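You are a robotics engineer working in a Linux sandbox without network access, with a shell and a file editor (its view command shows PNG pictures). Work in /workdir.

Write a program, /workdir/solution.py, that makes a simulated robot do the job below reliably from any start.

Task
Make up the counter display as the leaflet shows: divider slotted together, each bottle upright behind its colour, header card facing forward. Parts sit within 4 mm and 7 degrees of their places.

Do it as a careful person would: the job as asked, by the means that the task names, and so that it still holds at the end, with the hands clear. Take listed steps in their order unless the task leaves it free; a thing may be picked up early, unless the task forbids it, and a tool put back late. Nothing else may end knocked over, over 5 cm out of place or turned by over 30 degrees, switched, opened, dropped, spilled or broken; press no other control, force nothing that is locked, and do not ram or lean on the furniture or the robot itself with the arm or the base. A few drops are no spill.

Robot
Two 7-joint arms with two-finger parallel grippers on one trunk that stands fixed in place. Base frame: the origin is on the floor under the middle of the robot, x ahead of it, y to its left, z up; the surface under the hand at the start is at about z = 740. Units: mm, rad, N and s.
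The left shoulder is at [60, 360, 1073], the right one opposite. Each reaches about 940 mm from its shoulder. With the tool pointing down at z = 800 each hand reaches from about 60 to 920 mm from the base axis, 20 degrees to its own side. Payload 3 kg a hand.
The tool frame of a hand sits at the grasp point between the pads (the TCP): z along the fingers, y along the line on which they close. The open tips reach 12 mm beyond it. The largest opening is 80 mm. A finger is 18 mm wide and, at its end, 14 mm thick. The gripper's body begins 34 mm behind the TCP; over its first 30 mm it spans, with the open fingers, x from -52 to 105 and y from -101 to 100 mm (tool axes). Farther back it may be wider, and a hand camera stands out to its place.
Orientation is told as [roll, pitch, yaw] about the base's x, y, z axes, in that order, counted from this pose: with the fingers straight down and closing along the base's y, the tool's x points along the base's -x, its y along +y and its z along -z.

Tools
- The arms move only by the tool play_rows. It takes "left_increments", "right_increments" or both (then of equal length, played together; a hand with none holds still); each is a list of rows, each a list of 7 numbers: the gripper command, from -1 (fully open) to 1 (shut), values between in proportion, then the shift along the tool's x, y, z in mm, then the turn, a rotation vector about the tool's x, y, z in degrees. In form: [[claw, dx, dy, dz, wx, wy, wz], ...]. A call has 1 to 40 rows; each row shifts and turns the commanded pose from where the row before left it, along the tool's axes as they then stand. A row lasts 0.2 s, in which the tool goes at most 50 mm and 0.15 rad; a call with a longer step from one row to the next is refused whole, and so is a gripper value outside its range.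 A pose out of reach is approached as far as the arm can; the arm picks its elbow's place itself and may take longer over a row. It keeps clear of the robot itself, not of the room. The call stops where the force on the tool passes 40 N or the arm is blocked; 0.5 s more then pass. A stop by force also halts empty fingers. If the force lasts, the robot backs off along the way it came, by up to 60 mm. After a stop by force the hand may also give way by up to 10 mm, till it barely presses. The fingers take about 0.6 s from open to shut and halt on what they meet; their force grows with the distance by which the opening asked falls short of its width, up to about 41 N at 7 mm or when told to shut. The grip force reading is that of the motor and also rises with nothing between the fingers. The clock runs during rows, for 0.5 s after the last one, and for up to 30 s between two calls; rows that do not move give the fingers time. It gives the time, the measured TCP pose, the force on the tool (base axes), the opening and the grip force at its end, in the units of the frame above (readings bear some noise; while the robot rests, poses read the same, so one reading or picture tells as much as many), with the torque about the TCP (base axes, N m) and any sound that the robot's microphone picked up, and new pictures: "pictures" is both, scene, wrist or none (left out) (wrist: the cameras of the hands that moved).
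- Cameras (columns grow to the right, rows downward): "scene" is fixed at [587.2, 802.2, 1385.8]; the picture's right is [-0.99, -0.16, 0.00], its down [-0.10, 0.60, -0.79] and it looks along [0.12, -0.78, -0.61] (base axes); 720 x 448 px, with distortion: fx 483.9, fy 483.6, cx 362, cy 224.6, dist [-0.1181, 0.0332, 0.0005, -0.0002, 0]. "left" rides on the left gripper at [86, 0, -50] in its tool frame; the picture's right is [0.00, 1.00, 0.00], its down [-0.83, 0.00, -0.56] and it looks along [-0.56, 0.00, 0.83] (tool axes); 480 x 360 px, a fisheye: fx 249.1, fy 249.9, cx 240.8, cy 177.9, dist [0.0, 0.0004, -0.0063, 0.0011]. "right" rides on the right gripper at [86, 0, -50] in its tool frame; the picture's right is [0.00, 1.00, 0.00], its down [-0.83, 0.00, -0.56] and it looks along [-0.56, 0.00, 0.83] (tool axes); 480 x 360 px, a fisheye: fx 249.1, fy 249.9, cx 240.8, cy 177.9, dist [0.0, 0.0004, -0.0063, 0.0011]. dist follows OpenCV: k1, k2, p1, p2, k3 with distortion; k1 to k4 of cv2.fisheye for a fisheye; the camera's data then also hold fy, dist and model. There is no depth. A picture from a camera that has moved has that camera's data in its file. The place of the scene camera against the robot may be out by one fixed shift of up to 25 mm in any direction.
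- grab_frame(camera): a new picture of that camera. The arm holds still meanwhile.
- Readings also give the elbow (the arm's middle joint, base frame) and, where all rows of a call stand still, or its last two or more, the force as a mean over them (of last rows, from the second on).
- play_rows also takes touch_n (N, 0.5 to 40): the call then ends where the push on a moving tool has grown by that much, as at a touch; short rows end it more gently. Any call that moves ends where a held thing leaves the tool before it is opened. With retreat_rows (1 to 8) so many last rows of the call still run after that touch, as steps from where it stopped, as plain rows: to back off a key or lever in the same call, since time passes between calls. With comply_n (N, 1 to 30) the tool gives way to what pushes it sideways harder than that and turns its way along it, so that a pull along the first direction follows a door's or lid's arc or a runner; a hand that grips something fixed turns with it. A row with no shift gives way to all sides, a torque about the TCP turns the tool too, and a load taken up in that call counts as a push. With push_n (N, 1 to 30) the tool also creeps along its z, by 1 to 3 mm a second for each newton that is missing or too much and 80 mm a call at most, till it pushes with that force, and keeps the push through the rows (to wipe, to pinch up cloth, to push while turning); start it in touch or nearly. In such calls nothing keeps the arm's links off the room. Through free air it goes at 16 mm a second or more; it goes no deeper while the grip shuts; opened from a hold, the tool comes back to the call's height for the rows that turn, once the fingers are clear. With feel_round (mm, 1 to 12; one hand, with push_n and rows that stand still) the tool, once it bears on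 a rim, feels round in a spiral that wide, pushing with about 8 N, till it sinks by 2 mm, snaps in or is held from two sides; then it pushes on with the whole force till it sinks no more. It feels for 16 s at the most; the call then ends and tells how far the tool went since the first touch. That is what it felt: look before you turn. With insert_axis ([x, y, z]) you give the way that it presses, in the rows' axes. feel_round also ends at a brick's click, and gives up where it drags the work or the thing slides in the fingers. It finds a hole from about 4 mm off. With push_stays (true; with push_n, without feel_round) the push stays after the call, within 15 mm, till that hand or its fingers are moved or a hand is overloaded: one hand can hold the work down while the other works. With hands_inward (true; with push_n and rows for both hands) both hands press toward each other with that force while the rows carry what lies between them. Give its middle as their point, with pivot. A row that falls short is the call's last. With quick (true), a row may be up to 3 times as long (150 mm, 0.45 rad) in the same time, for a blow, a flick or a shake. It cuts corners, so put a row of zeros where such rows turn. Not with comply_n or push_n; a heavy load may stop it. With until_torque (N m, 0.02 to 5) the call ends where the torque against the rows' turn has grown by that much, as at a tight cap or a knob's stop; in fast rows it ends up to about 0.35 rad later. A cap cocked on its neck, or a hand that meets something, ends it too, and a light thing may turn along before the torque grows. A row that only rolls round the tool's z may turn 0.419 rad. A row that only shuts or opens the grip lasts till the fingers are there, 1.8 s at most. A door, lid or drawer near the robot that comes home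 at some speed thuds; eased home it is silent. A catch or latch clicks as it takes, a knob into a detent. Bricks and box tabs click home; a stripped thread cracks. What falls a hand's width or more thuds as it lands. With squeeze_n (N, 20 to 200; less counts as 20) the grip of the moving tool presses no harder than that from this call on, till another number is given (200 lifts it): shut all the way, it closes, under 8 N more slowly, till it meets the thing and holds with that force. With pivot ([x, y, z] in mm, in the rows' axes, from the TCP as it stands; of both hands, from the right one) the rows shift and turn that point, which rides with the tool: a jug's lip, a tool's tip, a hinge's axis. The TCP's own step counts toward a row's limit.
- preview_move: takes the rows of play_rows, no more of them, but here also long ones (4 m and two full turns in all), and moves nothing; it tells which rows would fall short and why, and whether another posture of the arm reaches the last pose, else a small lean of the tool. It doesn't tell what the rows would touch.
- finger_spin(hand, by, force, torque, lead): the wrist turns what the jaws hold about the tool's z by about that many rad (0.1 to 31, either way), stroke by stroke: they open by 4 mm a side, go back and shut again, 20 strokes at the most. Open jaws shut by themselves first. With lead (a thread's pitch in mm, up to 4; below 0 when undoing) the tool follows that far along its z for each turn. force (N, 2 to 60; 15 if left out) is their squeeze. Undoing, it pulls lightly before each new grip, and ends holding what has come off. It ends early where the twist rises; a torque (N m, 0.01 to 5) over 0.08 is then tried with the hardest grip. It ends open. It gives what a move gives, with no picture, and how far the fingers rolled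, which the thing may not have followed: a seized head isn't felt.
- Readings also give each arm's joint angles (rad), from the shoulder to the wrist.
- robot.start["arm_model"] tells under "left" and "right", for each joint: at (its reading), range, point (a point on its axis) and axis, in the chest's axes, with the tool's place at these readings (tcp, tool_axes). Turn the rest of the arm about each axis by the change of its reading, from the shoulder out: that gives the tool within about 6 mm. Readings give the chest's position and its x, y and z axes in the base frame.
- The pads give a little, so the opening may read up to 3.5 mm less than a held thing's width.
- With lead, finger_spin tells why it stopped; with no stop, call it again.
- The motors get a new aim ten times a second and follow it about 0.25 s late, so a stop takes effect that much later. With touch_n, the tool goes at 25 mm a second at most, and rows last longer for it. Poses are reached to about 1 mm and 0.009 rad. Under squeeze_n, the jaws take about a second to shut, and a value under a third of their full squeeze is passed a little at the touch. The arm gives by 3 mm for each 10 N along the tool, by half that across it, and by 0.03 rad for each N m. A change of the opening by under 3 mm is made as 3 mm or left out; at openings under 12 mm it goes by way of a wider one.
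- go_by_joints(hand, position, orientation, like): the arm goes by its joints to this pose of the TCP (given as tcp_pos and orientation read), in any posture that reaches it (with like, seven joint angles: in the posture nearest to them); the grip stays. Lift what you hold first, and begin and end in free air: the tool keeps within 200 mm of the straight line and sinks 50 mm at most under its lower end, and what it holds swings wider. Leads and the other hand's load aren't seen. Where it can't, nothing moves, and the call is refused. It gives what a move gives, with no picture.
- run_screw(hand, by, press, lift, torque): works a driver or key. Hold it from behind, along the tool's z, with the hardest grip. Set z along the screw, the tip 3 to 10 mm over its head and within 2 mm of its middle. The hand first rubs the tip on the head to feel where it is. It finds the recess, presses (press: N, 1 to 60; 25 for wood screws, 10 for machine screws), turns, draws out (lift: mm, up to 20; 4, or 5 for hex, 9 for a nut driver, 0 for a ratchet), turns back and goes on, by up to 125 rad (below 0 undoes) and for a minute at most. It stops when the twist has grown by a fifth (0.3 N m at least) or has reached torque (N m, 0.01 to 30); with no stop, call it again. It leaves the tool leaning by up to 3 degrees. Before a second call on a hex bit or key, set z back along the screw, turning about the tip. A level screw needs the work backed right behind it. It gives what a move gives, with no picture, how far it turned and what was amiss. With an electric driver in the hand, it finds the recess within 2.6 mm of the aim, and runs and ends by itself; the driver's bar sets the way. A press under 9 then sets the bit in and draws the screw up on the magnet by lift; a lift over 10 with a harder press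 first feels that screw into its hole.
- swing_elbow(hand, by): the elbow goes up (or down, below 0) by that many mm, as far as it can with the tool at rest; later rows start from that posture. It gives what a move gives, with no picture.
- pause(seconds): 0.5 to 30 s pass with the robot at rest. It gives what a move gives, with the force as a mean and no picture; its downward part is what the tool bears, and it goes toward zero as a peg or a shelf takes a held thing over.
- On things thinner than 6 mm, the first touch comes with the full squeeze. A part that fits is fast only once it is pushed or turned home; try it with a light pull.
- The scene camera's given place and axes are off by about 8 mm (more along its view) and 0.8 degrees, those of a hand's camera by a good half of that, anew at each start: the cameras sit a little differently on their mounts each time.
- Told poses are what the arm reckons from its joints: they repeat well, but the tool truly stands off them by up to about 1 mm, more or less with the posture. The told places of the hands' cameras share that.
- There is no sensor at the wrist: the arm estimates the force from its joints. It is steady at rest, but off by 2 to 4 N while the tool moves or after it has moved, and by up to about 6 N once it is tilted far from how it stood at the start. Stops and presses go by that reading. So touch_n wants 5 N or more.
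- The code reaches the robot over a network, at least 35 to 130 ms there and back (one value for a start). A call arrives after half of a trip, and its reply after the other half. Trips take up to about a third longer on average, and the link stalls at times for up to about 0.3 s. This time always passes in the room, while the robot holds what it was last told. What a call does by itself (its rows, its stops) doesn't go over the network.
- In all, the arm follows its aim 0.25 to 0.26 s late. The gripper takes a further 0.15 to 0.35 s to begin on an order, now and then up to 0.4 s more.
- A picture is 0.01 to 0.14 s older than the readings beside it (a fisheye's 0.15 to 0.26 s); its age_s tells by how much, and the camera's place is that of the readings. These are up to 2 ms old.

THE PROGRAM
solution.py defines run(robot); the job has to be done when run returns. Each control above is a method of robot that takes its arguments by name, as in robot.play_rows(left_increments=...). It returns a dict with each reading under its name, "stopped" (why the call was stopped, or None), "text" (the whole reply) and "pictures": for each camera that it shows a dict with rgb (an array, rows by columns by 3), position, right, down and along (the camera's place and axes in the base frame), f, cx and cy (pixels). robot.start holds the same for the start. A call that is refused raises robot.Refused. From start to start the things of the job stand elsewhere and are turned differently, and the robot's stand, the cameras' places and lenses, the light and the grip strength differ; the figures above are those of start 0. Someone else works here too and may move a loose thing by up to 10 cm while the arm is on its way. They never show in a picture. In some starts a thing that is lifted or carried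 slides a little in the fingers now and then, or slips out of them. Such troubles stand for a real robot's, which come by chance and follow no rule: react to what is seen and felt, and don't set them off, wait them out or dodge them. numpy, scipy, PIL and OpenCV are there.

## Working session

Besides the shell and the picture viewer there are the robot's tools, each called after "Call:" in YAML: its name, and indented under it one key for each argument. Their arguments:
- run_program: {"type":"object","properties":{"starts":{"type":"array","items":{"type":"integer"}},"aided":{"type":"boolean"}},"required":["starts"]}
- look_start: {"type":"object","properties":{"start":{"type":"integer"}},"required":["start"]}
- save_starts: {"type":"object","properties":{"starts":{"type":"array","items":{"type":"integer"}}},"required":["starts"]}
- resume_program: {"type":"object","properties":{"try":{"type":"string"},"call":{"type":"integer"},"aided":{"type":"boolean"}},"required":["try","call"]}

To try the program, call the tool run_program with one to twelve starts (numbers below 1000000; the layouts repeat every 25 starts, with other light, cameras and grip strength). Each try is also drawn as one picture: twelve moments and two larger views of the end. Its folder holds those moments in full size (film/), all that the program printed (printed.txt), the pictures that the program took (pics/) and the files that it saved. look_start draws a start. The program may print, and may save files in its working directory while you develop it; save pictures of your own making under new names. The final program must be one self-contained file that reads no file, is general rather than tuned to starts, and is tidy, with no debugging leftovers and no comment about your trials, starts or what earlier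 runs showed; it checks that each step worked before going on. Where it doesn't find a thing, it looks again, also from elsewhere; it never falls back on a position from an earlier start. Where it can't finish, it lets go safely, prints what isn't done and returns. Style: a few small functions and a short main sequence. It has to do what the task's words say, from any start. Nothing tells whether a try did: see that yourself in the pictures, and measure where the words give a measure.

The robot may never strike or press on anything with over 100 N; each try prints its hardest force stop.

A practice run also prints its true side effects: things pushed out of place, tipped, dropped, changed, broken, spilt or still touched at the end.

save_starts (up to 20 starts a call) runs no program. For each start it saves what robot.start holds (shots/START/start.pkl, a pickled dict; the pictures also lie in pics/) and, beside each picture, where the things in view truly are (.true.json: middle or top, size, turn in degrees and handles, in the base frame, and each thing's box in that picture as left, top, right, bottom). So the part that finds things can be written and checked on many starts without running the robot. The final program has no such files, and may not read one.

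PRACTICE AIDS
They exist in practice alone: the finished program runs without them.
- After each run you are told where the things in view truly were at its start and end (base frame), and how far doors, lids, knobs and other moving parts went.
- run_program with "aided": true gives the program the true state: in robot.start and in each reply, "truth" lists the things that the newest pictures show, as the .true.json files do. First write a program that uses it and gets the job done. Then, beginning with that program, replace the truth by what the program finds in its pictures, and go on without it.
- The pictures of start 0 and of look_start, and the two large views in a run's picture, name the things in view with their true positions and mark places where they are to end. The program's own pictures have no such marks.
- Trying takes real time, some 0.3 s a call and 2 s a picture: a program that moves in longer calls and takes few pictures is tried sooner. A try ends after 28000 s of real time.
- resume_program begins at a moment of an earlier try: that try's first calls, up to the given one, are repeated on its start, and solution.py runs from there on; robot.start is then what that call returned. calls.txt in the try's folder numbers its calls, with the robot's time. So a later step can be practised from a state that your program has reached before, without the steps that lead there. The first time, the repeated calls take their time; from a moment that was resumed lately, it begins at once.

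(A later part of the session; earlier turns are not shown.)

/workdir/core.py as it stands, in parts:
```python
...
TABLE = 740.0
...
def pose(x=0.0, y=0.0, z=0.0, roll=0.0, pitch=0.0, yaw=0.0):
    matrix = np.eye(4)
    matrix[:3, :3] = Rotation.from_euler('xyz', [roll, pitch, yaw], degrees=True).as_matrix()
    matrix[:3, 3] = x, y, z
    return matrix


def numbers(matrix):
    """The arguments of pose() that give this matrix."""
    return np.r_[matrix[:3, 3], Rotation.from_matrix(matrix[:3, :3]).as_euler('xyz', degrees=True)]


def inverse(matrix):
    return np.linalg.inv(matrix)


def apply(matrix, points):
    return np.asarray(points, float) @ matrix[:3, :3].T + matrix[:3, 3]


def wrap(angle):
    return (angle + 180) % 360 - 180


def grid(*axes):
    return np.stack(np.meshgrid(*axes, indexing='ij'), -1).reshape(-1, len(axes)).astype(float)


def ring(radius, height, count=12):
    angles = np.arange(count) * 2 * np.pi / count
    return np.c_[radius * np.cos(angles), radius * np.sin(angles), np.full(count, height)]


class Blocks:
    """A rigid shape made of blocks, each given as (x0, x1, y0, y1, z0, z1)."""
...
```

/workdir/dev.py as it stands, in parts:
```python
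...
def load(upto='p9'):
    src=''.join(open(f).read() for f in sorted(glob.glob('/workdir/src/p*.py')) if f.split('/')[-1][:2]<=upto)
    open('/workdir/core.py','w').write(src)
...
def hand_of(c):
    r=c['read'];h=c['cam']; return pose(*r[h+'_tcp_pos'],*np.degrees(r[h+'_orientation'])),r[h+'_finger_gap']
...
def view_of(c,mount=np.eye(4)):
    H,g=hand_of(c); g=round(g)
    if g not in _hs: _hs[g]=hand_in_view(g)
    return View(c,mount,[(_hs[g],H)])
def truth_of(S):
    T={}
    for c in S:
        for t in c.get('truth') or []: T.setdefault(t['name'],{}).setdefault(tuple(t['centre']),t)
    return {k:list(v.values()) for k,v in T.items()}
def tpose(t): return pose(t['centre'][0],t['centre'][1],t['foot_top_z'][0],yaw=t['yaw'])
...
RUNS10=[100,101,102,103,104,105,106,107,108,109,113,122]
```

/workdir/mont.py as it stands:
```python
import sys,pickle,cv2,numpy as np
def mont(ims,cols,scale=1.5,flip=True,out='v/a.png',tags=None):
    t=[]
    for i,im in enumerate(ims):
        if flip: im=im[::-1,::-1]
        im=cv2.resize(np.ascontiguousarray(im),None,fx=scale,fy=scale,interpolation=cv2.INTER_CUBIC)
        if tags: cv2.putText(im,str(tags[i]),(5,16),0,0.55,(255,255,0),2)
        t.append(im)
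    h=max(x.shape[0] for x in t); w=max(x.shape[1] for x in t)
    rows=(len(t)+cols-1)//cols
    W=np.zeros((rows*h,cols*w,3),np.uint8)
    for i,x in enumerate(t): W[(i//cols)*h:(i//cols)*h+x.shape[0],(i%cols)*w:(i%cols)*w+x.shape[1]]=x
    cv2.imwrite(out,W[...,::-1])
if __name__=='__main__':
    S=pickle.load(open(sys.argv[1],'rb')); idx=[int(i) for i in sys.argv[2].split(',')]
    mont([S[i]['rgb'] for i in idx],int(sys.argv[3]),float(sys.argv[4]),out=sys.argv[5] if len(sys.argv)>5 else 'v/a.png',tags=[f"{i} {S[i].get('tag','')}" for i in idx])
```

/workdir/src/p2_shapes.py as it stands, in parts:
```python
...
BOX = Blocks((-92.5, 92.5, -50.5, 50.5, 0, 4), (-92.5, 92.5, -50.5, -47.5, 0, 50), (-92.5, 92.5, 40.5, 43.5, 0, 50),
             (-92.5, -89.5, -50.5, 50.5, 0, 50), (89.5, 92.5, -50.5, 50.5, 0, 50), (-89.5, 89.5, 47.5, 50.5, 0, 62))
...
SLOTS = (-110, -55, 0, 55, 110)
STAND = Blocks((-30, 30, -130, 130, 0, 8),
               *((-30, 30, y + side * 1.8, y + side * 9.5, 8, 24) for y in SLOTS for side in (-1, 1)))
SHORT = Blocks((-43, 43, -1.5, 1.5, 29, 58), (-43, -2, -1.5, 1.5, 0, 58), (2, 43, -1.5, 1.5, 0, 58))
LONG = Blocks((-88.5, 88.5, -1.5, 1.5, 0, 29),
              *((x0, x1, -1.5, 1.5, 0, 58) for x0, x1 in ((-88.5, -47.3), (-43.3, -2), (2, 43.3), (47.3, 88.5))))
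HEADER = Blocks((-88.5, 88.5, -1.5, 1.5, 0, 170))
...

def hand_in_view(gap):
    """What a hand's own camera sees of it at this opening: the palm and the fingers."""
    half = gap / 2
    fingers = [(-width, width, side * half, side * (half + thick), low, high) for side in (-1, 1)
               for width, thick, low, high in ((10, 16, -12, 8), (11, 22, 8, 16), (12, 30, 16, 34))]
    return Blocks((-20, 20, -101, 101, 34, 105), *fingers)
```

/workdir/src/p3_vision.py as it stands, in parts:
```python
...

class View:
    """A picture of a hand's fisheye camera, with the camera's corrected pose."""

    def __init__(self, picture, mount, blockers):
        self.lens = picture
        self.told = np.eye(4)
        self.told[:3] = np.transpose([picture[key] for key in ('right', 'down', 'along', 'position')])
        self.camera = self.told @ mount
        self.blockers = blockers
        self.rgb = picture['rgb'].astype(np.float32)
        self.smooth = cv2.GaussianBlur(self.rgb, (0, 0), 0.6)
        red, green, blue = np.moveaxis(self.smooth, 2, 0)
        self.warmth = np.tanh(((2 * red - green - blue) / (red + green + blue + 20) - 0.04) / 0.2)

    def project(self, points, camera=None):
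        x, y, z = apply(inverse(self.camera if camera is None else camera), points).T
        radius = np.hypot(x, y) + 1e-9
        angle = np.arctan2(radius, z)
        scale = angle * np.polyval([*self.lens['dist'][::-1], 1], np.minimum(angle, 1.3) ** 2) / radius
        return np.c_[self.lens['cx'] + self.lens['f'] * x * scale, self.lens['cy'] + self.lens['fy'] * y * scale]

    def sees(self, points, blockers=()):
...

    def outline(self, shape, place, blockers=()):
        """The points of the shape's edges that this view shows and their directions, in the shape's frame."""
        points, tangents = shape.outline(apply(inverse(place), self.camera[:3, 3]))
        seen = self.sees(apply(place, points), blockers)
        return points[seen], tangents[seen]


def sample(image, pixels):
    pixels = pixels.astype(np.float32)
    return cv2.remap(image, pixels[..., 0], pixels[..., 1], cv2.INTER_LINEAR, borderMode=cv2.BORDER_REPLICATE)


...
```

View /workdir/v/a.png

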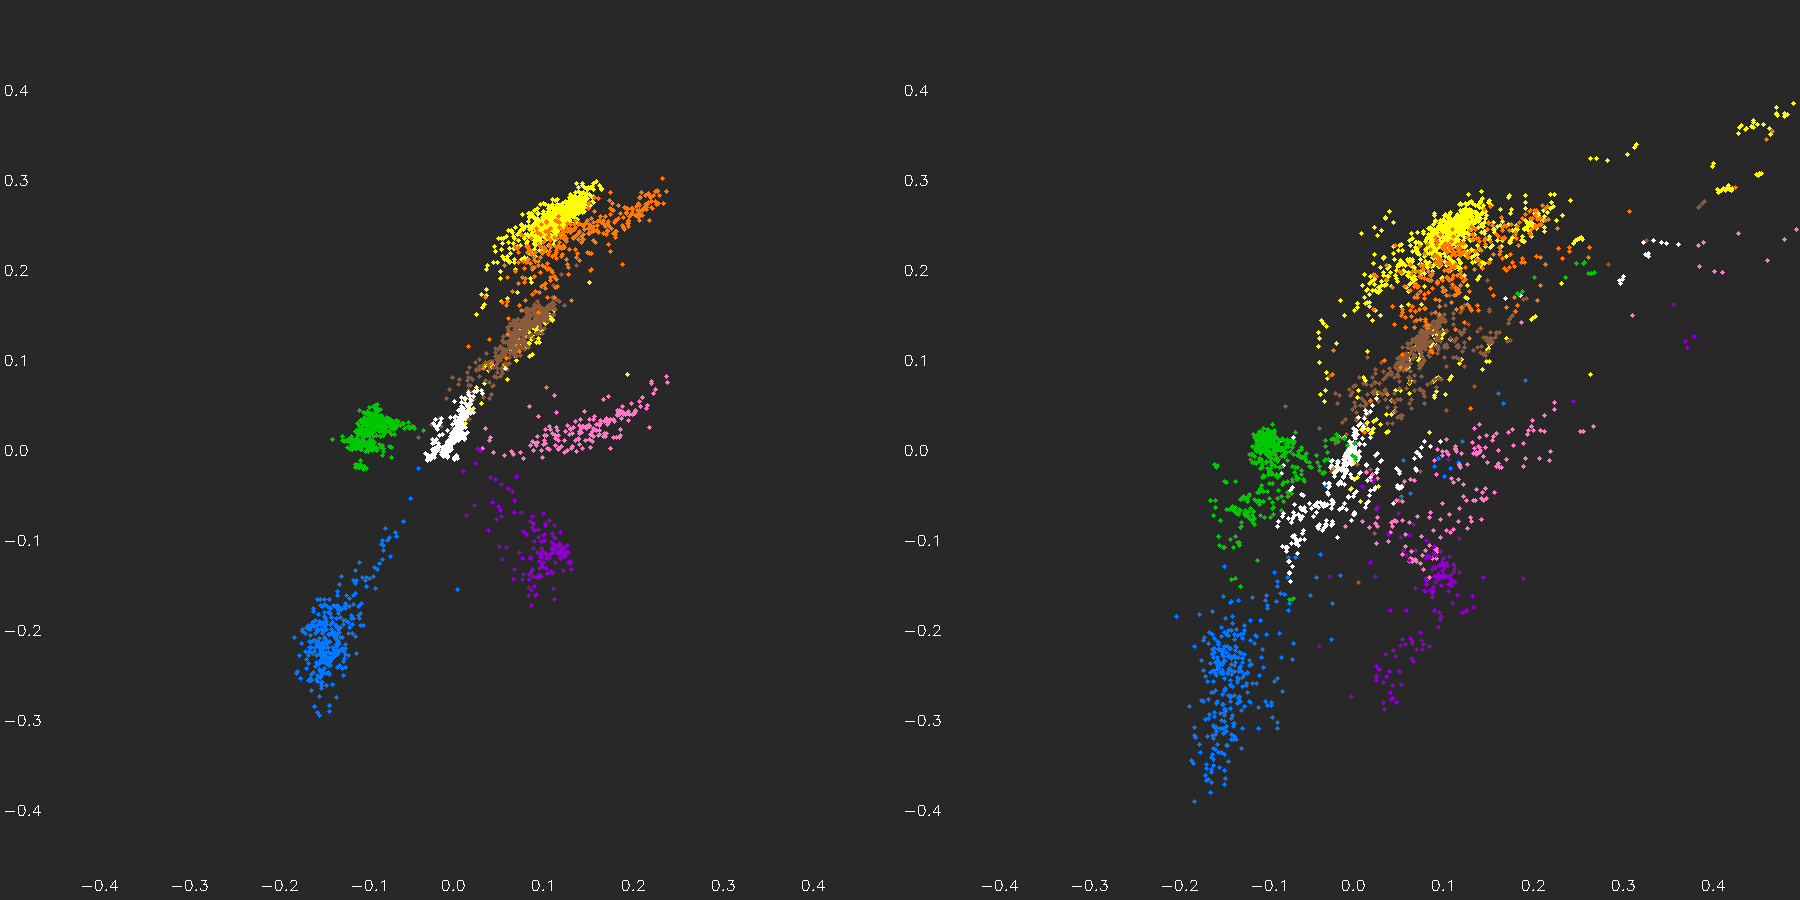

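```bash
cd /workdir; python3 - <<'E'
s=open('src/p3_vision.py').read()
s=s.replace('''class View:''','''HUES = {'table': (-0.095, 0.02), 'white': (0.0, 0.015), 'brown': (0.075, 0.115), 'orange': (0.09, 0.215),
        'pink': (0.13, 0.02), 'purple': (0.10, -0.11), 'blue': (-0.13, -0.18)}


def hue_of(rgb):
    red, green, blue = np.moveaxis(rgb, -1, 0)
    return np.stack([red - green, (red + green) / 2 - blue], -1) / (red + green + blue + 20)[..., None]


class View:''')
s=s.replace('''        red, green, blue = np.moveaxis(self.smooth, 2, 0)
        self.warmth = np.tanh(((2 * red - green - blue) / (red + green + blue + 20) - 0.04) / 0.2)
''','''        hues = hue_of(self.smooth)
        self.warmth = np.tanh((hues @ np.float32([1.5, 1]) - 0.04) / 0.2)
        nearest = np.linalg.norm(hues[:, :, None] - np.float32(list(HUES.values())), axis=3).argmin(2)
        self.masks = {name: np.float32(nearest == index) for index, name in enumerate(HUES)}
        self.masks['white'] *= self.smooth.mean(2) > 0.75 * np.median(self.smooth)
''')
s=s.replace('''    def outline(self, shape, place, blockers=()):''','''    def erase(self, shape, place):
        """Takes a thing that has been found out of the colour masks, so that it isn't taken for another."""
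        hull = cv2.convexHull(np.int32(self.project(apply(place, shape.points)).clip(-999, 999)))
        for mask in self.masks.values():
            cv2.fillConvexPoly(mask, hull, 0)
            cv2.polylines(mask, [hull], True, 0, 5)

    def outline(self, shape, place, blockers=()):''')
s+='''class Plan:
    """The colours that the views show over a patch of the table, as maps by colour and height."""

    def __init__(self, views, low, high, step):
        self.views, self.step = views, step
        self.xs, self.ys = (np.arange(a, b, step) for a, b in zip(low, high))
        self.pixels, self.maps = {}, {}

    def layer(self, colour, height):
        shape = len(self.xs), len(self.ys)
        if height not in self.pixels:
            points = grid(self.xs, self.ys, [TABLE + height])
            self.pixels[height] = [(view.project(points).reshape(*shape, 2), view.sees(points).reshape(shape))
                                   for view in self.views]
        if (colour, height) not in self.maps:
            votes = sum(sample(view.masks[colour], pixels) * seen
                        for view, (pixels, seen) in zip(self.views, self.pixels[height]))
            voters = sum(seen for _, seen in self.pixels[height])
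            self.maps[colour, height] = np.float32(votes / np.maximum(voters, min(len(self.views), 1.5)))
        return self.maps[colour, height]

    def scores(self, pattern, yaw):
        """How well the pattern, a list of (colour, weight, points at one height), fits at each place."""
        total = 0
        for colour, weight, points in pattern:
            cells = np.rint(apply(pose(yaw=yaw), points)[:, :2] / self.step).astype(int)
            half = np.abs(cells).max()
            kernel = np.zeros((2 * half + 1, 2 * half + 1), np.float32)
            np.add.at(kernel, tuple((cells + half).T), weight / len(cells))
            total += cv2.filter2D(self.layer(colour, points[0, 2]), -1, kernel, borderType=cv2.BORDER_CONSTANT)
        return total

    def best(self, pattern, yaws):
        """The pose on the table at which the pattern fits best, and its score."""
        scores = np.array([self.scores(pattern, yaw) for yaw in yaws])
        turn, row, column = np.unravel_index(scores.argmax(), scores.shape)
        return pose(self.xs[row], self.ys[column], TABLE, yaw=yaws[turn]), float(scores.max())

    def bottles(self, least=0.42):
        """The upright bottles on the patch as (score, colour, position), best first."""
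        scores = np.array([self.scores(bottle_pattern(colour), 0) for colour in BOTTLE_COLOURS])
        found = []
        while scores.max() > least:
            kind, row, column = np.unravel_index(scores.argmax(), scores.shape)
            found.append((float(scores.max()), BOTTLE_COLOURS[kind], np.array([self.xs[row], self.ys[column]], float)))
            scores[:, np.hypot(self.xs[:, None] - self.xs[row], self.ys - self.ys[column]) < 38] = 0
        return found


'''
open('src/p3_vision.py','w').write(s)
s=open('src/p2_shapes.py').read()
s=s.replace('''def hand_in_view''','''COLOURS = ('pink', 'white', 'orange', 'blue')
BOTTLE_COLOURS = (*COLOURS, 'purple')


def border(half_length, half_width, height):
    return np.r_[grid(np.arange(-half_length, half_length + 1, 8), [-half_width, half_width], [height]),
                 grid([-half_length, half_length], np.arange(-half_width, half_width + 1, 8), [height])]


BOX_PATTERN = [('orange', 0.5, grid(np.arange(-84, 85, 8), np.arange(-42, 43, 7), [height])) for height in (5, 45)] \\
    + [('orange', -0.5, border(104, 62, height)) for height in (5, 45)]
STAND_PATTERN = [('brown', 0.5, grid(np.arange(-24, 25, 8), np.arange(-124, 101, 8), [5])),
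                 ('brown', -0.5, border(42, 142, 5)),
                 ('brown', 0.2, grid(np.arange(-36, 37, 8), SLOTS[:3], [55])),
                 ('brown', 0.15, grid(np.arange(-80, 81, 8), SLOTS[3:4], [55])),
                 ('orange', 0.15, grid(np.arange(-80, 81, 8), SLOTS[4:], [75]))]


def bottle_pattern(colour):
    return [(colour, 0.5, ring(13, 66)), (colour, 0.4, ring(9, 88)), ('white', 0.1, ring(2, 104)),
            (colour, -0.5, ring(30, 66, 24)), (colour, -0.4, ring(24, 104, 24))]


def hand_in_view''')
open('src/p2_shapes.py','w').write(s)
E
cat >> dev.py <<'E'
def union(parts):
    b=[]
    for sh,off in parts:
        for lo,hi in zip(sh.low+off,sh.high+off): b.append(np.c_[lo,hi].ravel())
    return Blocks(*b)
E
cat > t_a.py <<'E'
from dev import *
ALL=union([(STAND,np.zeros(3))]+[(sh,np.array([0,y,8.])) for sh,y in zip((SHORT,SHORT,SHORT,LONG,HEADER),SLOTS)])
for s in RUNS10:
    S=pickle.load(open(f'runs/010_start{s}/shots.pkl','rb')); T=truth_of(S[:4]); t0=time.time()
    V=[view_of(c) for c in S[:4]]
    mk=lambda:Plan(V,(280,-640),(1060,660),5)
    St,q1=mk().best(STAND_PATTERN,np.arange(-180,180,4))
    for v in V: v.erase(ALL,St)
    B,q2=mk().best(BOX_PATTERN,np.arange(0,180,3))
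    for v in V: v.erase(BOX,B)
    bs=mk().bottles(0.25)
    e=numbers(inverse(tpose(T['counter box'][0]))@B); e[5]=wrap(2*e[5])/2
    tb=[(k.split()[0],np.array(t['centre'][:2])) for k in T if 'bottle' in k for t in T[k]]
    o=[];f=[]
    for q,c,p in bs:
        d=min([np.linalg.norm(p-x) for cc,x in tb if cc==c]); (o if d<20 else f).append(f'{c[:2]}{q:.2f}'+(f'/{d:.0f}' if d<20 else str(p)))
    print(s,round(q1,2),numbers(inverse(tpose(T['strip stand'][0]))@St)[[0,1,5]].round(),round(q2,2),e[[0,1,5]].round(),len(o),*o,'FALSE',*f,round(time.time()-t0,1))
E
python3 t_a.py
```

```text
100 0.82 [-0. -2. -0.] 0.75 [-8.  0. -3.] 9 bl0.75/7 pi0.75/10 wh0.73/8 pu0.72/5 bl0.72/8 pi0.65/9 or0.63/6 wh0.61/8 or0.60/4 FALSE wh0.55[1045.  305.] wh0.54[1040.  -35.] wh0.54[1040.  110.] wh0.53[1035.  -90.] wh0.49[1045.  225.] wh0.49[1040.   10.] wh0.48[1045.  265.] wh0.47[1015.  610.] wh0.43[ 955. -630.] wh0.42[505. 530.] wh0.41[1045.  185.] wh0.40[960. 290.] wh0.39[ 345. -295.] wh0.39[350. 150.] wh0.39[ 390. -630.] wh0.37[1040.   50.] wh0.37[1040.  490.] wh0.37[ 920. -535.] wh0.36[1005.  300.] wh0.36[345. -80.] wh0.34[300. 440.] wh0.34[330. 480.] wh0.34[385. 115.] wh0.34[1035. -435.] wh0.34[1020. -570.] wh0.33[300. 110.] wh0.33[ 355. -225.] wh0.33[1025. -505.] wh0.32[390.  70.] wh0.32[940.  25.] wh0.32[ 935. -575.] or0.31[1000.  -60.] wh0.31[955. 120.] wh0.31[1045.  435.] wh0.31[955. 190.] wh0.31[1040. -135.] wh0.31[485. 565.] wh0.30[ 380. -165.] wh0.30[635. 610.] pi0.30[1015.   80.] wh0.30[375.  25.] wh0.30[1010.  465.] wh0.29[940. -15.] wh0.29[ 380. -105.] wh0.29[735. 640.] wh0.28[500. 330.] wh0.28[360. 350.] wh0.28[510. 240.] wh0.27[ 345. -615.] wh0.27[ 840. -120.] bl0.27[995.  25.] wh0.26[465. 505.] or0.26[1015.  145.] wh0.26[500. 165.] wh0.26[1055.  145.] wh0.26[ 925. -490.]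 wh0.25[960. 405.] wh0.25[505. 405.] 2.7
101 0.63 [ 5. -2. -1.] 0.73 [ 3. -1. -2.] 9 pu0.81/2 pi0.77/7 bl0.77/6 bl0.77/4 pi0.75/1 or0.74/2 or0.71/3 wh0.64/3 wh0.64/6 FALSE wh0.56[1040. -220.] wh0.53[1045. -155.] wh0.50[995. 575.] wh0.46[1035.  495.] wh0.46[1040.   15.] wh0.46[1045. -105.] wh0.45[1045.  175.] wh0.45[ 935. -135.] wh0.45[345. -85.] wh0.45[1045.  -25.] wh0.44[1000. -625.] wh0.43[1045.   70.] wh0.42[ 845. -375.] pi0.39[1000.  -45.] wh0.39[350. 145.] or0.38[ 995. -185.] wh0.37[540. 425.] wh0.37[970. -20.] or0.37[1035.  640.] wh0.37[1045.  135.] wh0.37[495. 270.] wh0.36[595. 550.] wh0.36[ 545. -335.] wh0.36[295. 435.] wh0.35[635. 640.] wh0.35[1045.  240.] wh0.35[ 955. -170.] wh0.34[1045.  -65.] wh0.34[390.  70.] wh0.34[ 995. -555.] wh0.34[1005. -110.] wh0.34[920.  85.] wh0.33[385. 110.] or0.33[935. 650.] wh0.33[925.   5.] wh0.32[320. 465.] wh0.32[1045.  440.] wh0.32[540. 550.] wh0.32[335. 100.] wh0.31[805. 485.] wh0.31[910. 540.] wh0.31[325. 335.] wh0.31[470. 570.] pi0.30[990. 160.] pi0.30[ 990. -145.] wh0.30[360. -15.] wh0.29[1000. -225.] wh0.29[ 940. -540.] wh0.29[ 505. -345.] wh0.29[1045.  365.] wh0.29[920. -80.] wh0.29[975.  65.] wh0.28[735. 640.] wh0.28[510. 510.] wh0.28[500. 230.] or0.28[980.  20.] wh0.28[755. 445.] wh0.28[835. 525.] wh0.27[ 385. -115.] wh0.27[310. 385.] wh0.26[ 960. -625.] wh0.26[ 390. -165.] wh0.26[455. 505.] wh0.26[ 935. -215.] wh0.26[525. 460.] wh0.26[ 410. -300.] wh0.26[1020. -585.] wh0.26[680. 645.] wh0.25[505. 140.] wh0.25[370. 275.] wh0.25[ 665. -370.] 2.7
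102 0.64 [10. -6.  1.] 0.71 [-6. -5.  0.] 9 pu0.80/2 or0.79/2 bl0.78/3 pi0.78/2 bl0.76/6 wh0.75/2 pi0.74/8 or0.69/2 wh0.63/5 FALSE wh0.57[1040. -360.] wh0.44[370.   5.] wh0.44[1045. -180.] wh0.44[1040. -305.] wh0.43[1045. -235.] or0.42[ 990. -325.] wh0.41[ 980. -165.] wh0.40[1035.  -30.] or0.40[ 955. -120.] wh0.40[ 935. -355.] wh0.39[1040.   15.] wh0.39[1035.  -75.] or0.39[950. 515.] wh0.38[965.  45.] wh0.38[355. 145.] wh0.38[390.  65.] wh0.38[ 760. -440.] wh0.37[ 355. -315.] wh0.36[295. 105.] wh0.36[345. -85.] wh0.35[ 935. -270.] wh0.35[600. 525.] wh0.35[315. 460.] wh0.35[1045. -140.] wh0.35[640. 645.] wh0.34[960. -70.] wh0.34[385. 115.] wh0.33[295. 425.] or0.32[920. 485.] wh0.32[535. 480.] wh0.31[310.  65.] wh0.31[ 380. -105.] wh0.31[ 915. -170.] wh0.31[910. -95.] wh0.31[ 365. -235.] pi0.31[955.   5.] wh0.31[485. 570.] wh0.31[ 385. -160.] wh0.30[680. 645.] or0.30[1040.  640.] wh0.30[590. 485.] wh0.29[460. 495.] wh0.29[1010. -105.] wh0.29[1000.  530.] wh0.29[745. 635.] wh0.27[790. 355.] wh0.27[ 975. -360.] wh0.27[310. 385.] wh0.27[ 670. -420.] wh0.27[505. 285.] wh0.27[1000.   25.] wh0.26[ 510. -370.] wh0.26[ 720. -260.] wh0.26[890. -25.] wh0.26[370. 320.] or0.26[ 980. -215.] wh0.26[460. 275.] wh0.26[ 695. -355.] wh0.26[1045.  110.] wh0.26[ 915. -210.] wh0.25[540. 520.] wh0.25[ 350. -275.] wh0.25[880.  45.] 2.6
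103 0.73 [ 5. -2.  3.] 0.71 [-7.  1.  1.] 9 wh0.78/5 bl0.76/5 pi0.76/7 bl0.74/6 or0.74/9 pu0.73/6 pi0.72/1 or0.63/8 wh0.55/10 FALSE wh0.46[1040.  -90.] or0.46[ 795. -185.] wh0.43[1045.   65.] wh0.42[ 340. -315.] wh0.41[1045. -160.] wh0.39[ 505. -300.] wh0.38[770.  15.] wh0.38[850. 190.] wh0.38[330. 150.] or0.37[1035. -470.] wh0.37[820. -10.] wh0.36[ 895. -225.] wh0.36[ 820. -225.] wh0.35[340. -85.] wh0.35[890. 190.] wh0.35[ 760. -135.] wh0.35[ 970. -630.] wh0.34[385.  50.] or0.34[805.  35.] wh0.34[ 355. -235.] wh0.33[ 825. -630.] wh0.33[400. 535.] wh0.33[295. 105.] or0.32[1015.  480.] wh0.32[1045.  145.] wh0.32[ 840. -590.] wh0.32[780. 190.] wh0.32[1040. -235.] wh0.32[825.  75.] wh0.32[985. 525.] wh0.31[ 905. -570.] wh0.31[ 910. -625.] wh0.31[930. 170.] or0.31[800. -90.] wh0.30[955. 410.] or0.30[965. 630.] wh0.29[635. 620.] wh0.29[400. 435.] pi0.29[805. -45.] wh0.29[ 940. -105.] wh0.29[ 485. -170.] wh0.29[995.  65.] or0.29[1040. -330.] wh0.29[950.  70.] wh0.28[1045.  105.] wh0.28[1040.  210.] wh0.28[ 350. -275.] wh0.28[400. 485.] wh0.28[895. 120.] or0.28[855. 645.] wh0.28[ 390. -170.] wh0.27[310.  70.] wh0.27[920. 355.] or0.27[1040. -370.] wh0.27[850. 145.] wh0.27[890.  25.] or0.26[1030. -430.] or0.26[995. 105.] wh0.26[875. -95.] or0.26[1040.  525.] wh0.26[ 825. -125.] wh0.25[1000.  205.] wh0.25[525. 250.] wh0.25[670. 605.] wh0.25[1000. -115.] wh0.25[415. 220.] 2.8
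104 0.61 [0. 3. 1.] 0.72 [-6. -6.  2.] 9 or0.75/8 pi0.75/6 wh0.72/4 or0.71/5 pu0.71/2 pi0.69/6 bl0.67/7 wh0.60/6 bl0.51/9 FALSE wh0.52[1045. -185.] wh0.51[ 845. -630.] wh0.46[ 805. -620.] wh0.41[540. 565.] or0.40[ 795. -240.] wh0.40[ 820. -280.] wh0.40[835. -80.] wh0.39[345. -90.] wh0.39[1045. -240.] wh0.38[295. 430.] wh0.38[ 885. -290.] wh0.37[ 500. -360.] wh0.37[910. 640.] wh0.37[885. 125.] wh0.36[325. 345.] wh0.36[435. 560.] or0.35[ 960. -600.] wh0.35[ 345. -295.] wh0.34[795. 130.] wh0.33[300.  95.] wh0.33[925. 125.] wh0.33[1040.  120.] wh0.33[470. 440.] wh0.32[620. 645.] wh0.32[805.  30.] wh0.31[1040. -320.] wh0.31[480. 555.] or0.31[1040.   50.] wh0.30[350. 155.] or0.30[ 810. -145.] wh0.30[940. 470.] wh0.29[ 755. -180.] wh0.29[ 435. -180.] wh0.29[955.  85.] wh0.29[970.  -5.] or0.29[825. -20.] wh0.29[1045. -280.] wh0.29[365. 505.] wh0.29[985. -55.] or0.29[980. 450.] wh0.29[850.  10.] wh0.28[730. 505.] wh0.28[690. 640.] wh0.28[415. 420.] wh0.28[ 835. -175.] or0.27[1035.   10.] wh0.27[935. -70.] or0.27[875. 575.] wh0.27[760. -95.] pi0.27[ 800. -195.] wh0.27[330.  50.] wh0.27[1045. -400.] wh0.26[1045. -130.] wh0.26[310. 385.] wh0.26[ 630. -360.] wh0.26[ 890. -155.] wh0.26[ 350. -235.] wh0.26[ 920. -630.] bl0.26[1005. -300.] pi0.26[850. 105.] wh0.26[925.  60.] wh0.25[405. 510.] wh0.25[1005. -190.] wh0.25[480. -70.] wh0.25[ 495. -140.] 2.7
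105 0.78 [ 3. -3. -1.] 0.64 [ 1. -3.  2.] 9 or0.81/3 pu0.79/3 pi0.77/4 bl0.76/5 bl0.76/3 wh0.72/5 or0.69/6 wh0.68/3 pi0.66/6 FALSE wh0.57[1040. -235.] wh0.54[1045.  -95.] wh0.53[1045. -165.] wh0.49[1045.   70.] wh0.49[1040.  -45.] or0.46[ 990. -195.] wh0.45[1045.  165.] wh0.43[375.  40.] wh0.41[ 930. -140.] wh0.41[ 335. -340.] wh0.40[1040.   10.] wh0.40[565. 495.] wh0.39[995. 545.] pi0.39[985. -55.] wh0.39[ 785. -470.] wh0.38[ 395. -630.] wh0.38[1040.  490.] wh0.37[1030. -130.] wh0.37[915.   5.] wh0.36[295. 435.] wh0.35[480. 535.] wh0.34[350. 145.] wh0.34[1045.  125.] wh0.34[300. 105.] wh0.34[975.  65.] or0.34[925. 490.] wh0.33[1005.  -20.] wh0.33[345. -80.] wh0.33[ 365. -600.] or0.33[980.  10.] wh0.33[910.  75.] wh0.33[ 365. -315.] or0.32[1025.  630.] wh0.32[1045.  285.] wh0.31[345. -15.] wh0.30[1045. -580.] wh0.30[390.  90.] wh0.30[295. 475.] wh0.30[795. 470.] wh0.30[1045.  240.] wh0.29[515. 240.] wh0.29[ 390. -115.] wh0.29[505. 170.] wh0.29[ 690. -460.] or0.29[955. 525.] or0.28[1020.  435.] wh0.28[ 390. -155.] wh0.28[505. 120.] wh0.28[480. 495.] wh0.28[ 945. -175.] wh0.28[495. 335.] wh0.27[1045.  360.] wh0.27[630. 545.] wh0.27[1015.   40.] wh0.27[1000. -240.] wh0.27[930. -90.] wh0.27[1045. -510.] wh0.27[505.  10.] wh0.27[825. 495.] wh0.27[415. 420.] or0.26[1010.  580.] or0.26[ 980. -100.] wh0.26[335.  60.] wh0.25[495. 405.] wh0.25[ 920. -240.] wh0.25[870. 535.] 2.8
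106 0.72 [-6. -0.  0.] 0.7 [3. 9. 1.] 9 bl0.78/6 pi0.78/6 pu0.77/5 pi0.77/10 bl0.73/4 or0.70/4 wh0.66/8 wh0.66/7 or0.62/8 FALSE wh0.55[1030.  -30.] wh0.47[1045.   70.] wh0.44[375. 120.] wh0.42[1020. -140.] wh0.40[1040. -175.] wh0.40[945.  -5.] wh0.40[1045.  150.] wh0.38[315. 490.] wh0.38[1045.  110.] wh0.38[ 535. -340.] wh0.37[1000. -525.] wh0.35[ 990. -570.] wh0.35[345. -90.] wh0.34[ 995. -630.] wh0.34[ 540. -380.] wh0.33[975. 165.] wh0.33[440. 400.] wh0.31[ 540. -175.] wh0.31[ 380. -170.] wh0.31[1035. -235.] wh0.30[ 540. -230.] wh0.30[1005.   55.] wh0.30[485. 515.] wh0.29[735. 635.] wh0.29[ 875. -315.] wh0.28[990. -25.] wh0.28[475. 470.] wh0.28[655. 640.] wh0.28[385.  60.] wh0.28[1040. -525.] wh0.27[915.  95.] wh0.27[930.  35.] wh0.27[ 990. -175.] wh0.27[1040.  -80.] wh0.26[ 380. -115.] wh0.26[ 550. -275.] wh0.25[ 790. -520.] wh0.25[1045.  245.] or0.25[995. 110.] 2.9
107 0.73 [-1. -3. -0.] 0.76 [ 2.  3. -2.] 9 bl0.85/1 pi0.78/3 or0.77/4 pi0.76/3 or0.74/1 bl0.74/7 pu0.72/5 wh0.67/8 wh0.66/7 FALSE wh0.51[1045.  320.] wh0.46[1045.   75.] wh0.46[1000. -625.] wh0.46[ 345. -300.] wh0.46[1040.  -70.] wh0.45[1045.  180.] wh0.44[ 880. -625.] or0.44[925. -50.] wh0.43[350. 150.] wh0.41[1045.  255.] wh0.41[ 875. -565.] wh0.40[1040.  -20.] wh0.40[1040.   20.] wh0.39[ 955. -105.] wh0.39[1000.  315.] wh0.39[875.  20.] wh0.39[950. 115.] wh0.38[445. 565.] wh0.37[955. 310.] wh0.37[ 925. -535.] wh0.36[ 395. -625.] wh0.36[550. 615.] wh0.35[300. 430.] pi0.35[935.  80.] wh0.35[385.  65.] wh0.35[295. 105.] wh0.35[ 950. -570.] wh0.34[350. -85.] wh0.34[ 525. -270.] wh0.34[870. -20.] wh0.33[900. 300.] wh0.33[1005. -575.] wh0.32[895. 200.] wh0.32[365.  25.] or0.31[940. 170.] wh0.31[885. 125.] or0.30[ 960. -615.] wh0.30[385. 130.] wh0.29[415. 340.] wh0.29[ 390. -115.] wh0.29[1035.  140.] wh0.28[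 360. -220.] wh0.28[425. 485.] wh0.28[ 350. -590.] wh0.28[ 385. -170.] wh0.28[940. 485.] wh0.27[1015. -150.] wh0.27[345.  75.] wh0.27[340. 365.] wh0.27[ 870. -100.] wh0.27[375. 340.] wh0.27[970.  10.] wh0.27[980. 420.] wh0.27[ 980. -545.] wh0.27[955. 210.] wh0.27[985. 470.] wh0.26[330. 485.] wh0.26[425.   0.] wh0.26[1005.  -85.] 2.8
108 0.71 [-5.  0.  2.] 0.73 [-0.  4. -1.] 9 wh0.77/4 bl0.75/3 pi0.68/4 wh0.65/4 bl0.64/5 pu0.63/9 or0.59/3 pi0.57/8 or0.54/4 FALSE wh0.52[1045.  240.] wh0.50[ 825. -625.] wh0.45[ 390. -310.] wh0.45[1045.  -35.] wh0.45[1045.   60.] wh0.45[1040.   10.] wh0.42[885. 240.] wh0.42[ 785. -615.] wh0.40[1045.  100.] or0.39[ 840. -130.] or0.39[ 970. -410.] wh0.39[870.  40.] wh0.38[1035. -125.] wh0.37[805. -25.] wh0.36[1045. -355.] wh0.36[815.  60.] or0.36[995. 485.] wh0.36[ 875. -165.] wh0.35[295. 100.] wh0.34[1040.  -75.] wh0.34[1045.  480.] wh0.33[480. 450.] wh0.33[ 955. -130.] or0.33[ 945. -595.] wh0.33[340. -80.] wh0.32[925. 240.] wh0.32[315.  60.] wh0.32[ 805. -175.] wh0.32[370. 515.] wh0.31[1010. -630.] wh0.31[810. -90.] wh0.31[1045. -210.] wh0.31[485. 565.] wh0.30[ 500. -315.] or0.30[1040.  195.] bl0.30[ 990. -300.] or0.29[855.  80.] wh0.29[ 800. -505.] wh0.29[875. -60.] wh0.29[650. 640.] or0.28[985. 645.] wh0.28[980. -45.] wh0.28[805.  15.] or0.28[920. 645.] wh0.28[955. 215.] wh0.28[395. 440.] wh0.28[1045.  430.] wh0.28[475. 525.] wh0.27[980. 245.] wh0.27[940.   5.] wh0.27[ 390. -270.] wh0.27[860. 130.] wh0.27[ 465. -250.] wh0.27[1045.  140.] pi0.27[855.   5.] wh0.27[815. 130.] or0.27[955. 485.] wh0.26[310. 165.] or0.26[1030.  645.] wh0.26[370. 470.] wh0.26[360. 160.] wh0.26[680. 595.] wh0.26[945.  95.] wh0.25[450. 235.] 2.9
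109 0.62 [11. -2. -4.] 0.74 [5. 5. 0.] 9 pi0.86/2 bl0.77/5 or0.76/5 pu0.75/6 or0.74/4 bl0.74/7 pi0.71/8 wh0.68/3 wh0.67/3 FALSE wh0.62[1045.  120.] wh0.52[1045. -175.] wh0.49[1035.   25.] wh0.48[1040.  -65.] wh0.48[1030.  460.] wh0.47[1040. -565.] wh0.44[1005.  425.] wh0.42[370.  15.] or0.42[1025. -135.] wh0.42[ 980. -620.] wh0.41[ 345. -280.] wh0.39[980. 135.] wh0.39[1045.  220.] wh0.38[ 975. -120.] wh0.37[ 340. -345.] or0.36[1035.   70.] wh0.36[295. 430.] wh0.36[1040. -505.] wh0.36[360. 145.] wh0.35[635. 645.] wh0.34[ 385. -275.] wh0.34[435. 275.] wh0.33[ 960. -185.] wh0.33[ 940. -540.] wh0.33[975.  50.] wh0.33[535. 560.] wh0.33[ 420. -630.] wh0.33[490. 285.] wh0.33[470. 570.] wh0.33[330. 485.] wh0.32[950. -90.] wh0.32[340.  65.] wh0.31[300. 110.] wh0.31[390.  65.] wh0.31[975. 385.] wh0.31[ 380. -110.] wh0.31[345. -85.] wh0.30[390. 115.] wh0.30[685. 645.] wh0.30[1015. -535.] wh0.30[495. 535.] wh0.29[ 380. -315.] wh0.29[980. 210.] wh0.29[955.   5.] wh0.29[ 350. -240.] wh0.29[ 950. -590.] wh0.28[325. -50.] or0.28[990. -35.] wh0.28[1030.  -20.] wh0.27[325. 390.] wh0.27[365. 345.] wh0.27[505. 325.] wh0.27[ 355. -565.] or0.26[1040.  165.] or0.26[920. 645.] wh0.26[745. 645.] wh0.26[960.  95.] wh0.25[ 380. -625.] wh0.25[495. 395.] wh0.25[ 395. -545.] wh0.25[1010. -480.] 2.8
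113 0.72 [-1. -2. -1.] 0.68 [ 3.  0. -3.] 9 pi0.79/7 bl0.69/6 pu0.69/2 pi0.68/4 bl0.67/7 or0.65/7 wh0.64/6 wh0.63/7 or0.60/4 FALSE wh0.55[350. 150.] wh0.53[1035.  -80.] wh0.50[1040. -290.] wh0.50[1035.    0.] wh0.49[1045. -185.] or0.44[ 990. -250.] wh0.43[380. 120.] wh0.42[1045. -230.] wh0.40[ 335. -335.] wh0.39[1000. -290.] pi0.39[1010. -110.] wh0.39[ 940. -225.] wh0.38[ 560. -385.] or0.38[1040.  645.] wh0.38[1045.  105.] wh0.37[ 790. -420.] wh0.37[385.  70.] wh0.37[295. 105.] wh0.36[315. 455.] wh0.35[355. -10.] wh0.35[1045.   65.] wh0.35[345. -90.] wh0.33[ 945. -275.] wh0.33[950.  20.] pi0.33[1005. -205.] wh0.32[975. 530.] wh0.32[300. 420.] wh0.32[995. -75.] wh0.32[ 625. -360.] wh0.32[470. 520.] wh0.32[ 505. -355.] wh0.32[ 370. -230.] wh0.31[640. 595.] wh0.31[350. 380.] wh0.31[ 935. -175.] wh0.30[505. 245.] wh0.30[630. 530.] wh0.30[ 385. -110.] wh0.30[440. 380.] or0.29[980. 455.] wh0.29[ 935. -135.] wh0.29[1050.  -45.] wh0.28[500. 345.] wh0.28[505.  35.] wh0.27[505. 170.] wh0.27[ 350. -300.] wh0.27[460. 465.] or0.26[925. 500.] or0.26[ 980. -140.] wh0.26[ 560. -340.] wh0.26[680. 620.] wh0.26[515.  80.] wh0.26[945. -55.] wh0.25[975.  60.] wh0.25[325. 185.] wh0.25[340.  80.] wh0.25[460. 235.] wh0.25[785. 435.] 2.8
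122 0.62 [-2.  0. -3.] 0.71 [-6.  1. -2.] 9 wh0.78/3 pu0.75/3 bl0.75/3 bl0.72/3 or0.71/2 pi0.70/4 or0.67/2 pi0.65/6 wh0.63/2 FALSE wh0.53[890. 265.] wh0.48[1040.   65.] wh0.46[ 350. -240.] wh0.45[ 350. -300.] wh0.44[325. -80.] wh0.43[1040.  175.] wh0.42[1030.  -55.] wh0.42[1040.  275.] wh0.42[1040.    5.] pi0.41[910.  60.] or0.41[865. -70.] wh0.41[575. 585.] wh0.39[ 890. -145.] wh0.38[ 885. -630.] wh0.38[1040. -320.] wh0.38[345. 105.] wh0.37[1005. -105.] wh0.37[945. 280.] wh0.37[885. 100.] wh0.37[820. -70.] wh0.36[ 940. -625.] wh0.36[385.  65.] wh0.35[295. 435.] wh0.34[465. 565.] wh0.33[425. 500.] wh0.33[995. 550.] wh0.33[955. 485.] wh0.33[1045.  235.] pi0.32[875. -25.] or0.32[900. 645.] wh0.32[1020.  580.] wh0.32[ 980. -630.] wh0.32[430. 165.] wh0.31[900. 180.] wh0.31[985. 280.] wh0.31[610. 640.] wh0.31[ 700. -380.] wh0.31[ 535. -285.] wh0.30[1010.  490.] wh0.30[ 950. -105.] wh0.30[415. 295.] or0.29[915. 130.] wh0.29[430. 205.] wh0.29[320. 135.] wh0.29[1045.  105.] wh0.29[ 600. -255.] wh0.29[310. 385.] wh0.29[425. 125.] wh0.29[935.  90.] wh0.28[ 480. -135.] wh0.28[935. 380.] wh0.28[415. 460.] wh0.28[655. 640.] or0.27[855. 575.] wh0.27[ 390. -165.] pi0.27[ 740. -445.] wh0.27[340. 335.] wh0.27[ 860. -120.] wh0.27[835.  -5.] bl0.26[880.  15.] wh0.26[720. 640.] wh0.26[ 925. -175.] or0.26[1020.  620.] wh0.26[1045.  360.] wh0.26[1005.  -10.] wh0.25[940. 175.] 2.8
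```

```bash
cd /workdir; grep -n "for " -A12 ex5.py | tail -22; cat > t_a.py <<'E'
from dev import *
S=pickle.load(open('runs/009_start4/shots.pkl','rb')); x=np.load('cal4.npy'); M=pose(*x[:3],*np.degrees(x[3:]))
for k in range(7):
    c=S[10+7*k]; v=view_of(c,M); H,_=hand_of(c)
    o=[]
    for c in S[10+7*k:17+7*k]:
        g=cv2.GaussianBlur(c['rgb'].astype(np.float32),(0,0),0.7); row=g[150:170,200:290,2].mean(0); w=np.maximum(row-0.6*row.max(),0); o.append((w*np.arange(90)).sum()/w.sum())
    print(k,numbers(H),numbers(hand_of(S[11+7*k])[0])[2:5],np.array(o)-o[0])
E
python3 t_a.py
```

```text
31:    for k,(dz,roll) in enumerate([(0,0),(1,0),(1,0.5),(1,-0.5),(1,1.0),(2,0),(-1,0)]):
32-        R=Rot.from_rotvec([np.radians(roll),0,0]).as_matrix()@down(0)
33-        b.move(L,p0+5*Z,R); b.move(L,p0+dz*Z,R,step=2)
34-        b.tell(L,'long',tag=f'{k} held')
35-        b.grip(L,24)
36:        for t in [0,2,3,5,10,20]:
37-            if t: b.last=b.r.pause(seconds=t)
38-            b.tell(L,'long',tag=f'{k} {b.last["clock"]}')
39-        b.grip(L,0)
0 [519.5   26.8  796.8   -0.11   0.11   0.11] [796.7   -0.11   0.11] [ 0.    2.19 -2.35 -2.17 -2.13 -2.28 -2.3 ]
1 [519.4   26.8  796.9   -0.11   0.11   0.11] [797.    -0.11   0.11] [ 0.   -1.12 -1.1  -1.19 -1.16 -1.16 -1.17]
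2 [519.6   26.9  797.7    0.17  -0.29   0.  ] [797.7    0.17  -0.29] [ 0.    1.45  0.   -0.01 -0.07 -0.01 -0.02]
3 [519.8   27.1  797.7   -0.52  -0.17   0.11] [797.7   -0.52  -0.17] [ 0.   44.12 43.95 43.97 43.97 43.96 43.95]
4 [519.7   26.6  797.8    0.57  -0.23   0.11] [797.8   0.8   0. ] [ 0.   44.34 43.91 43.87 43.9  43.89 43.9 ]
5 [519.5   27.   798.8   -0.11  -0.11   0.  ] [798.8   -0.11  -0.11] [0.   2.55 3.78 3.79 3.82 3.79 3.8 ]
6 [519.9   26.8  798.7    0.    -0.11   0.  ] [798.7   -0.11  -0.11] [ 0.   -4.52  5.44  3.38  3.4   3.4   3.41]
```

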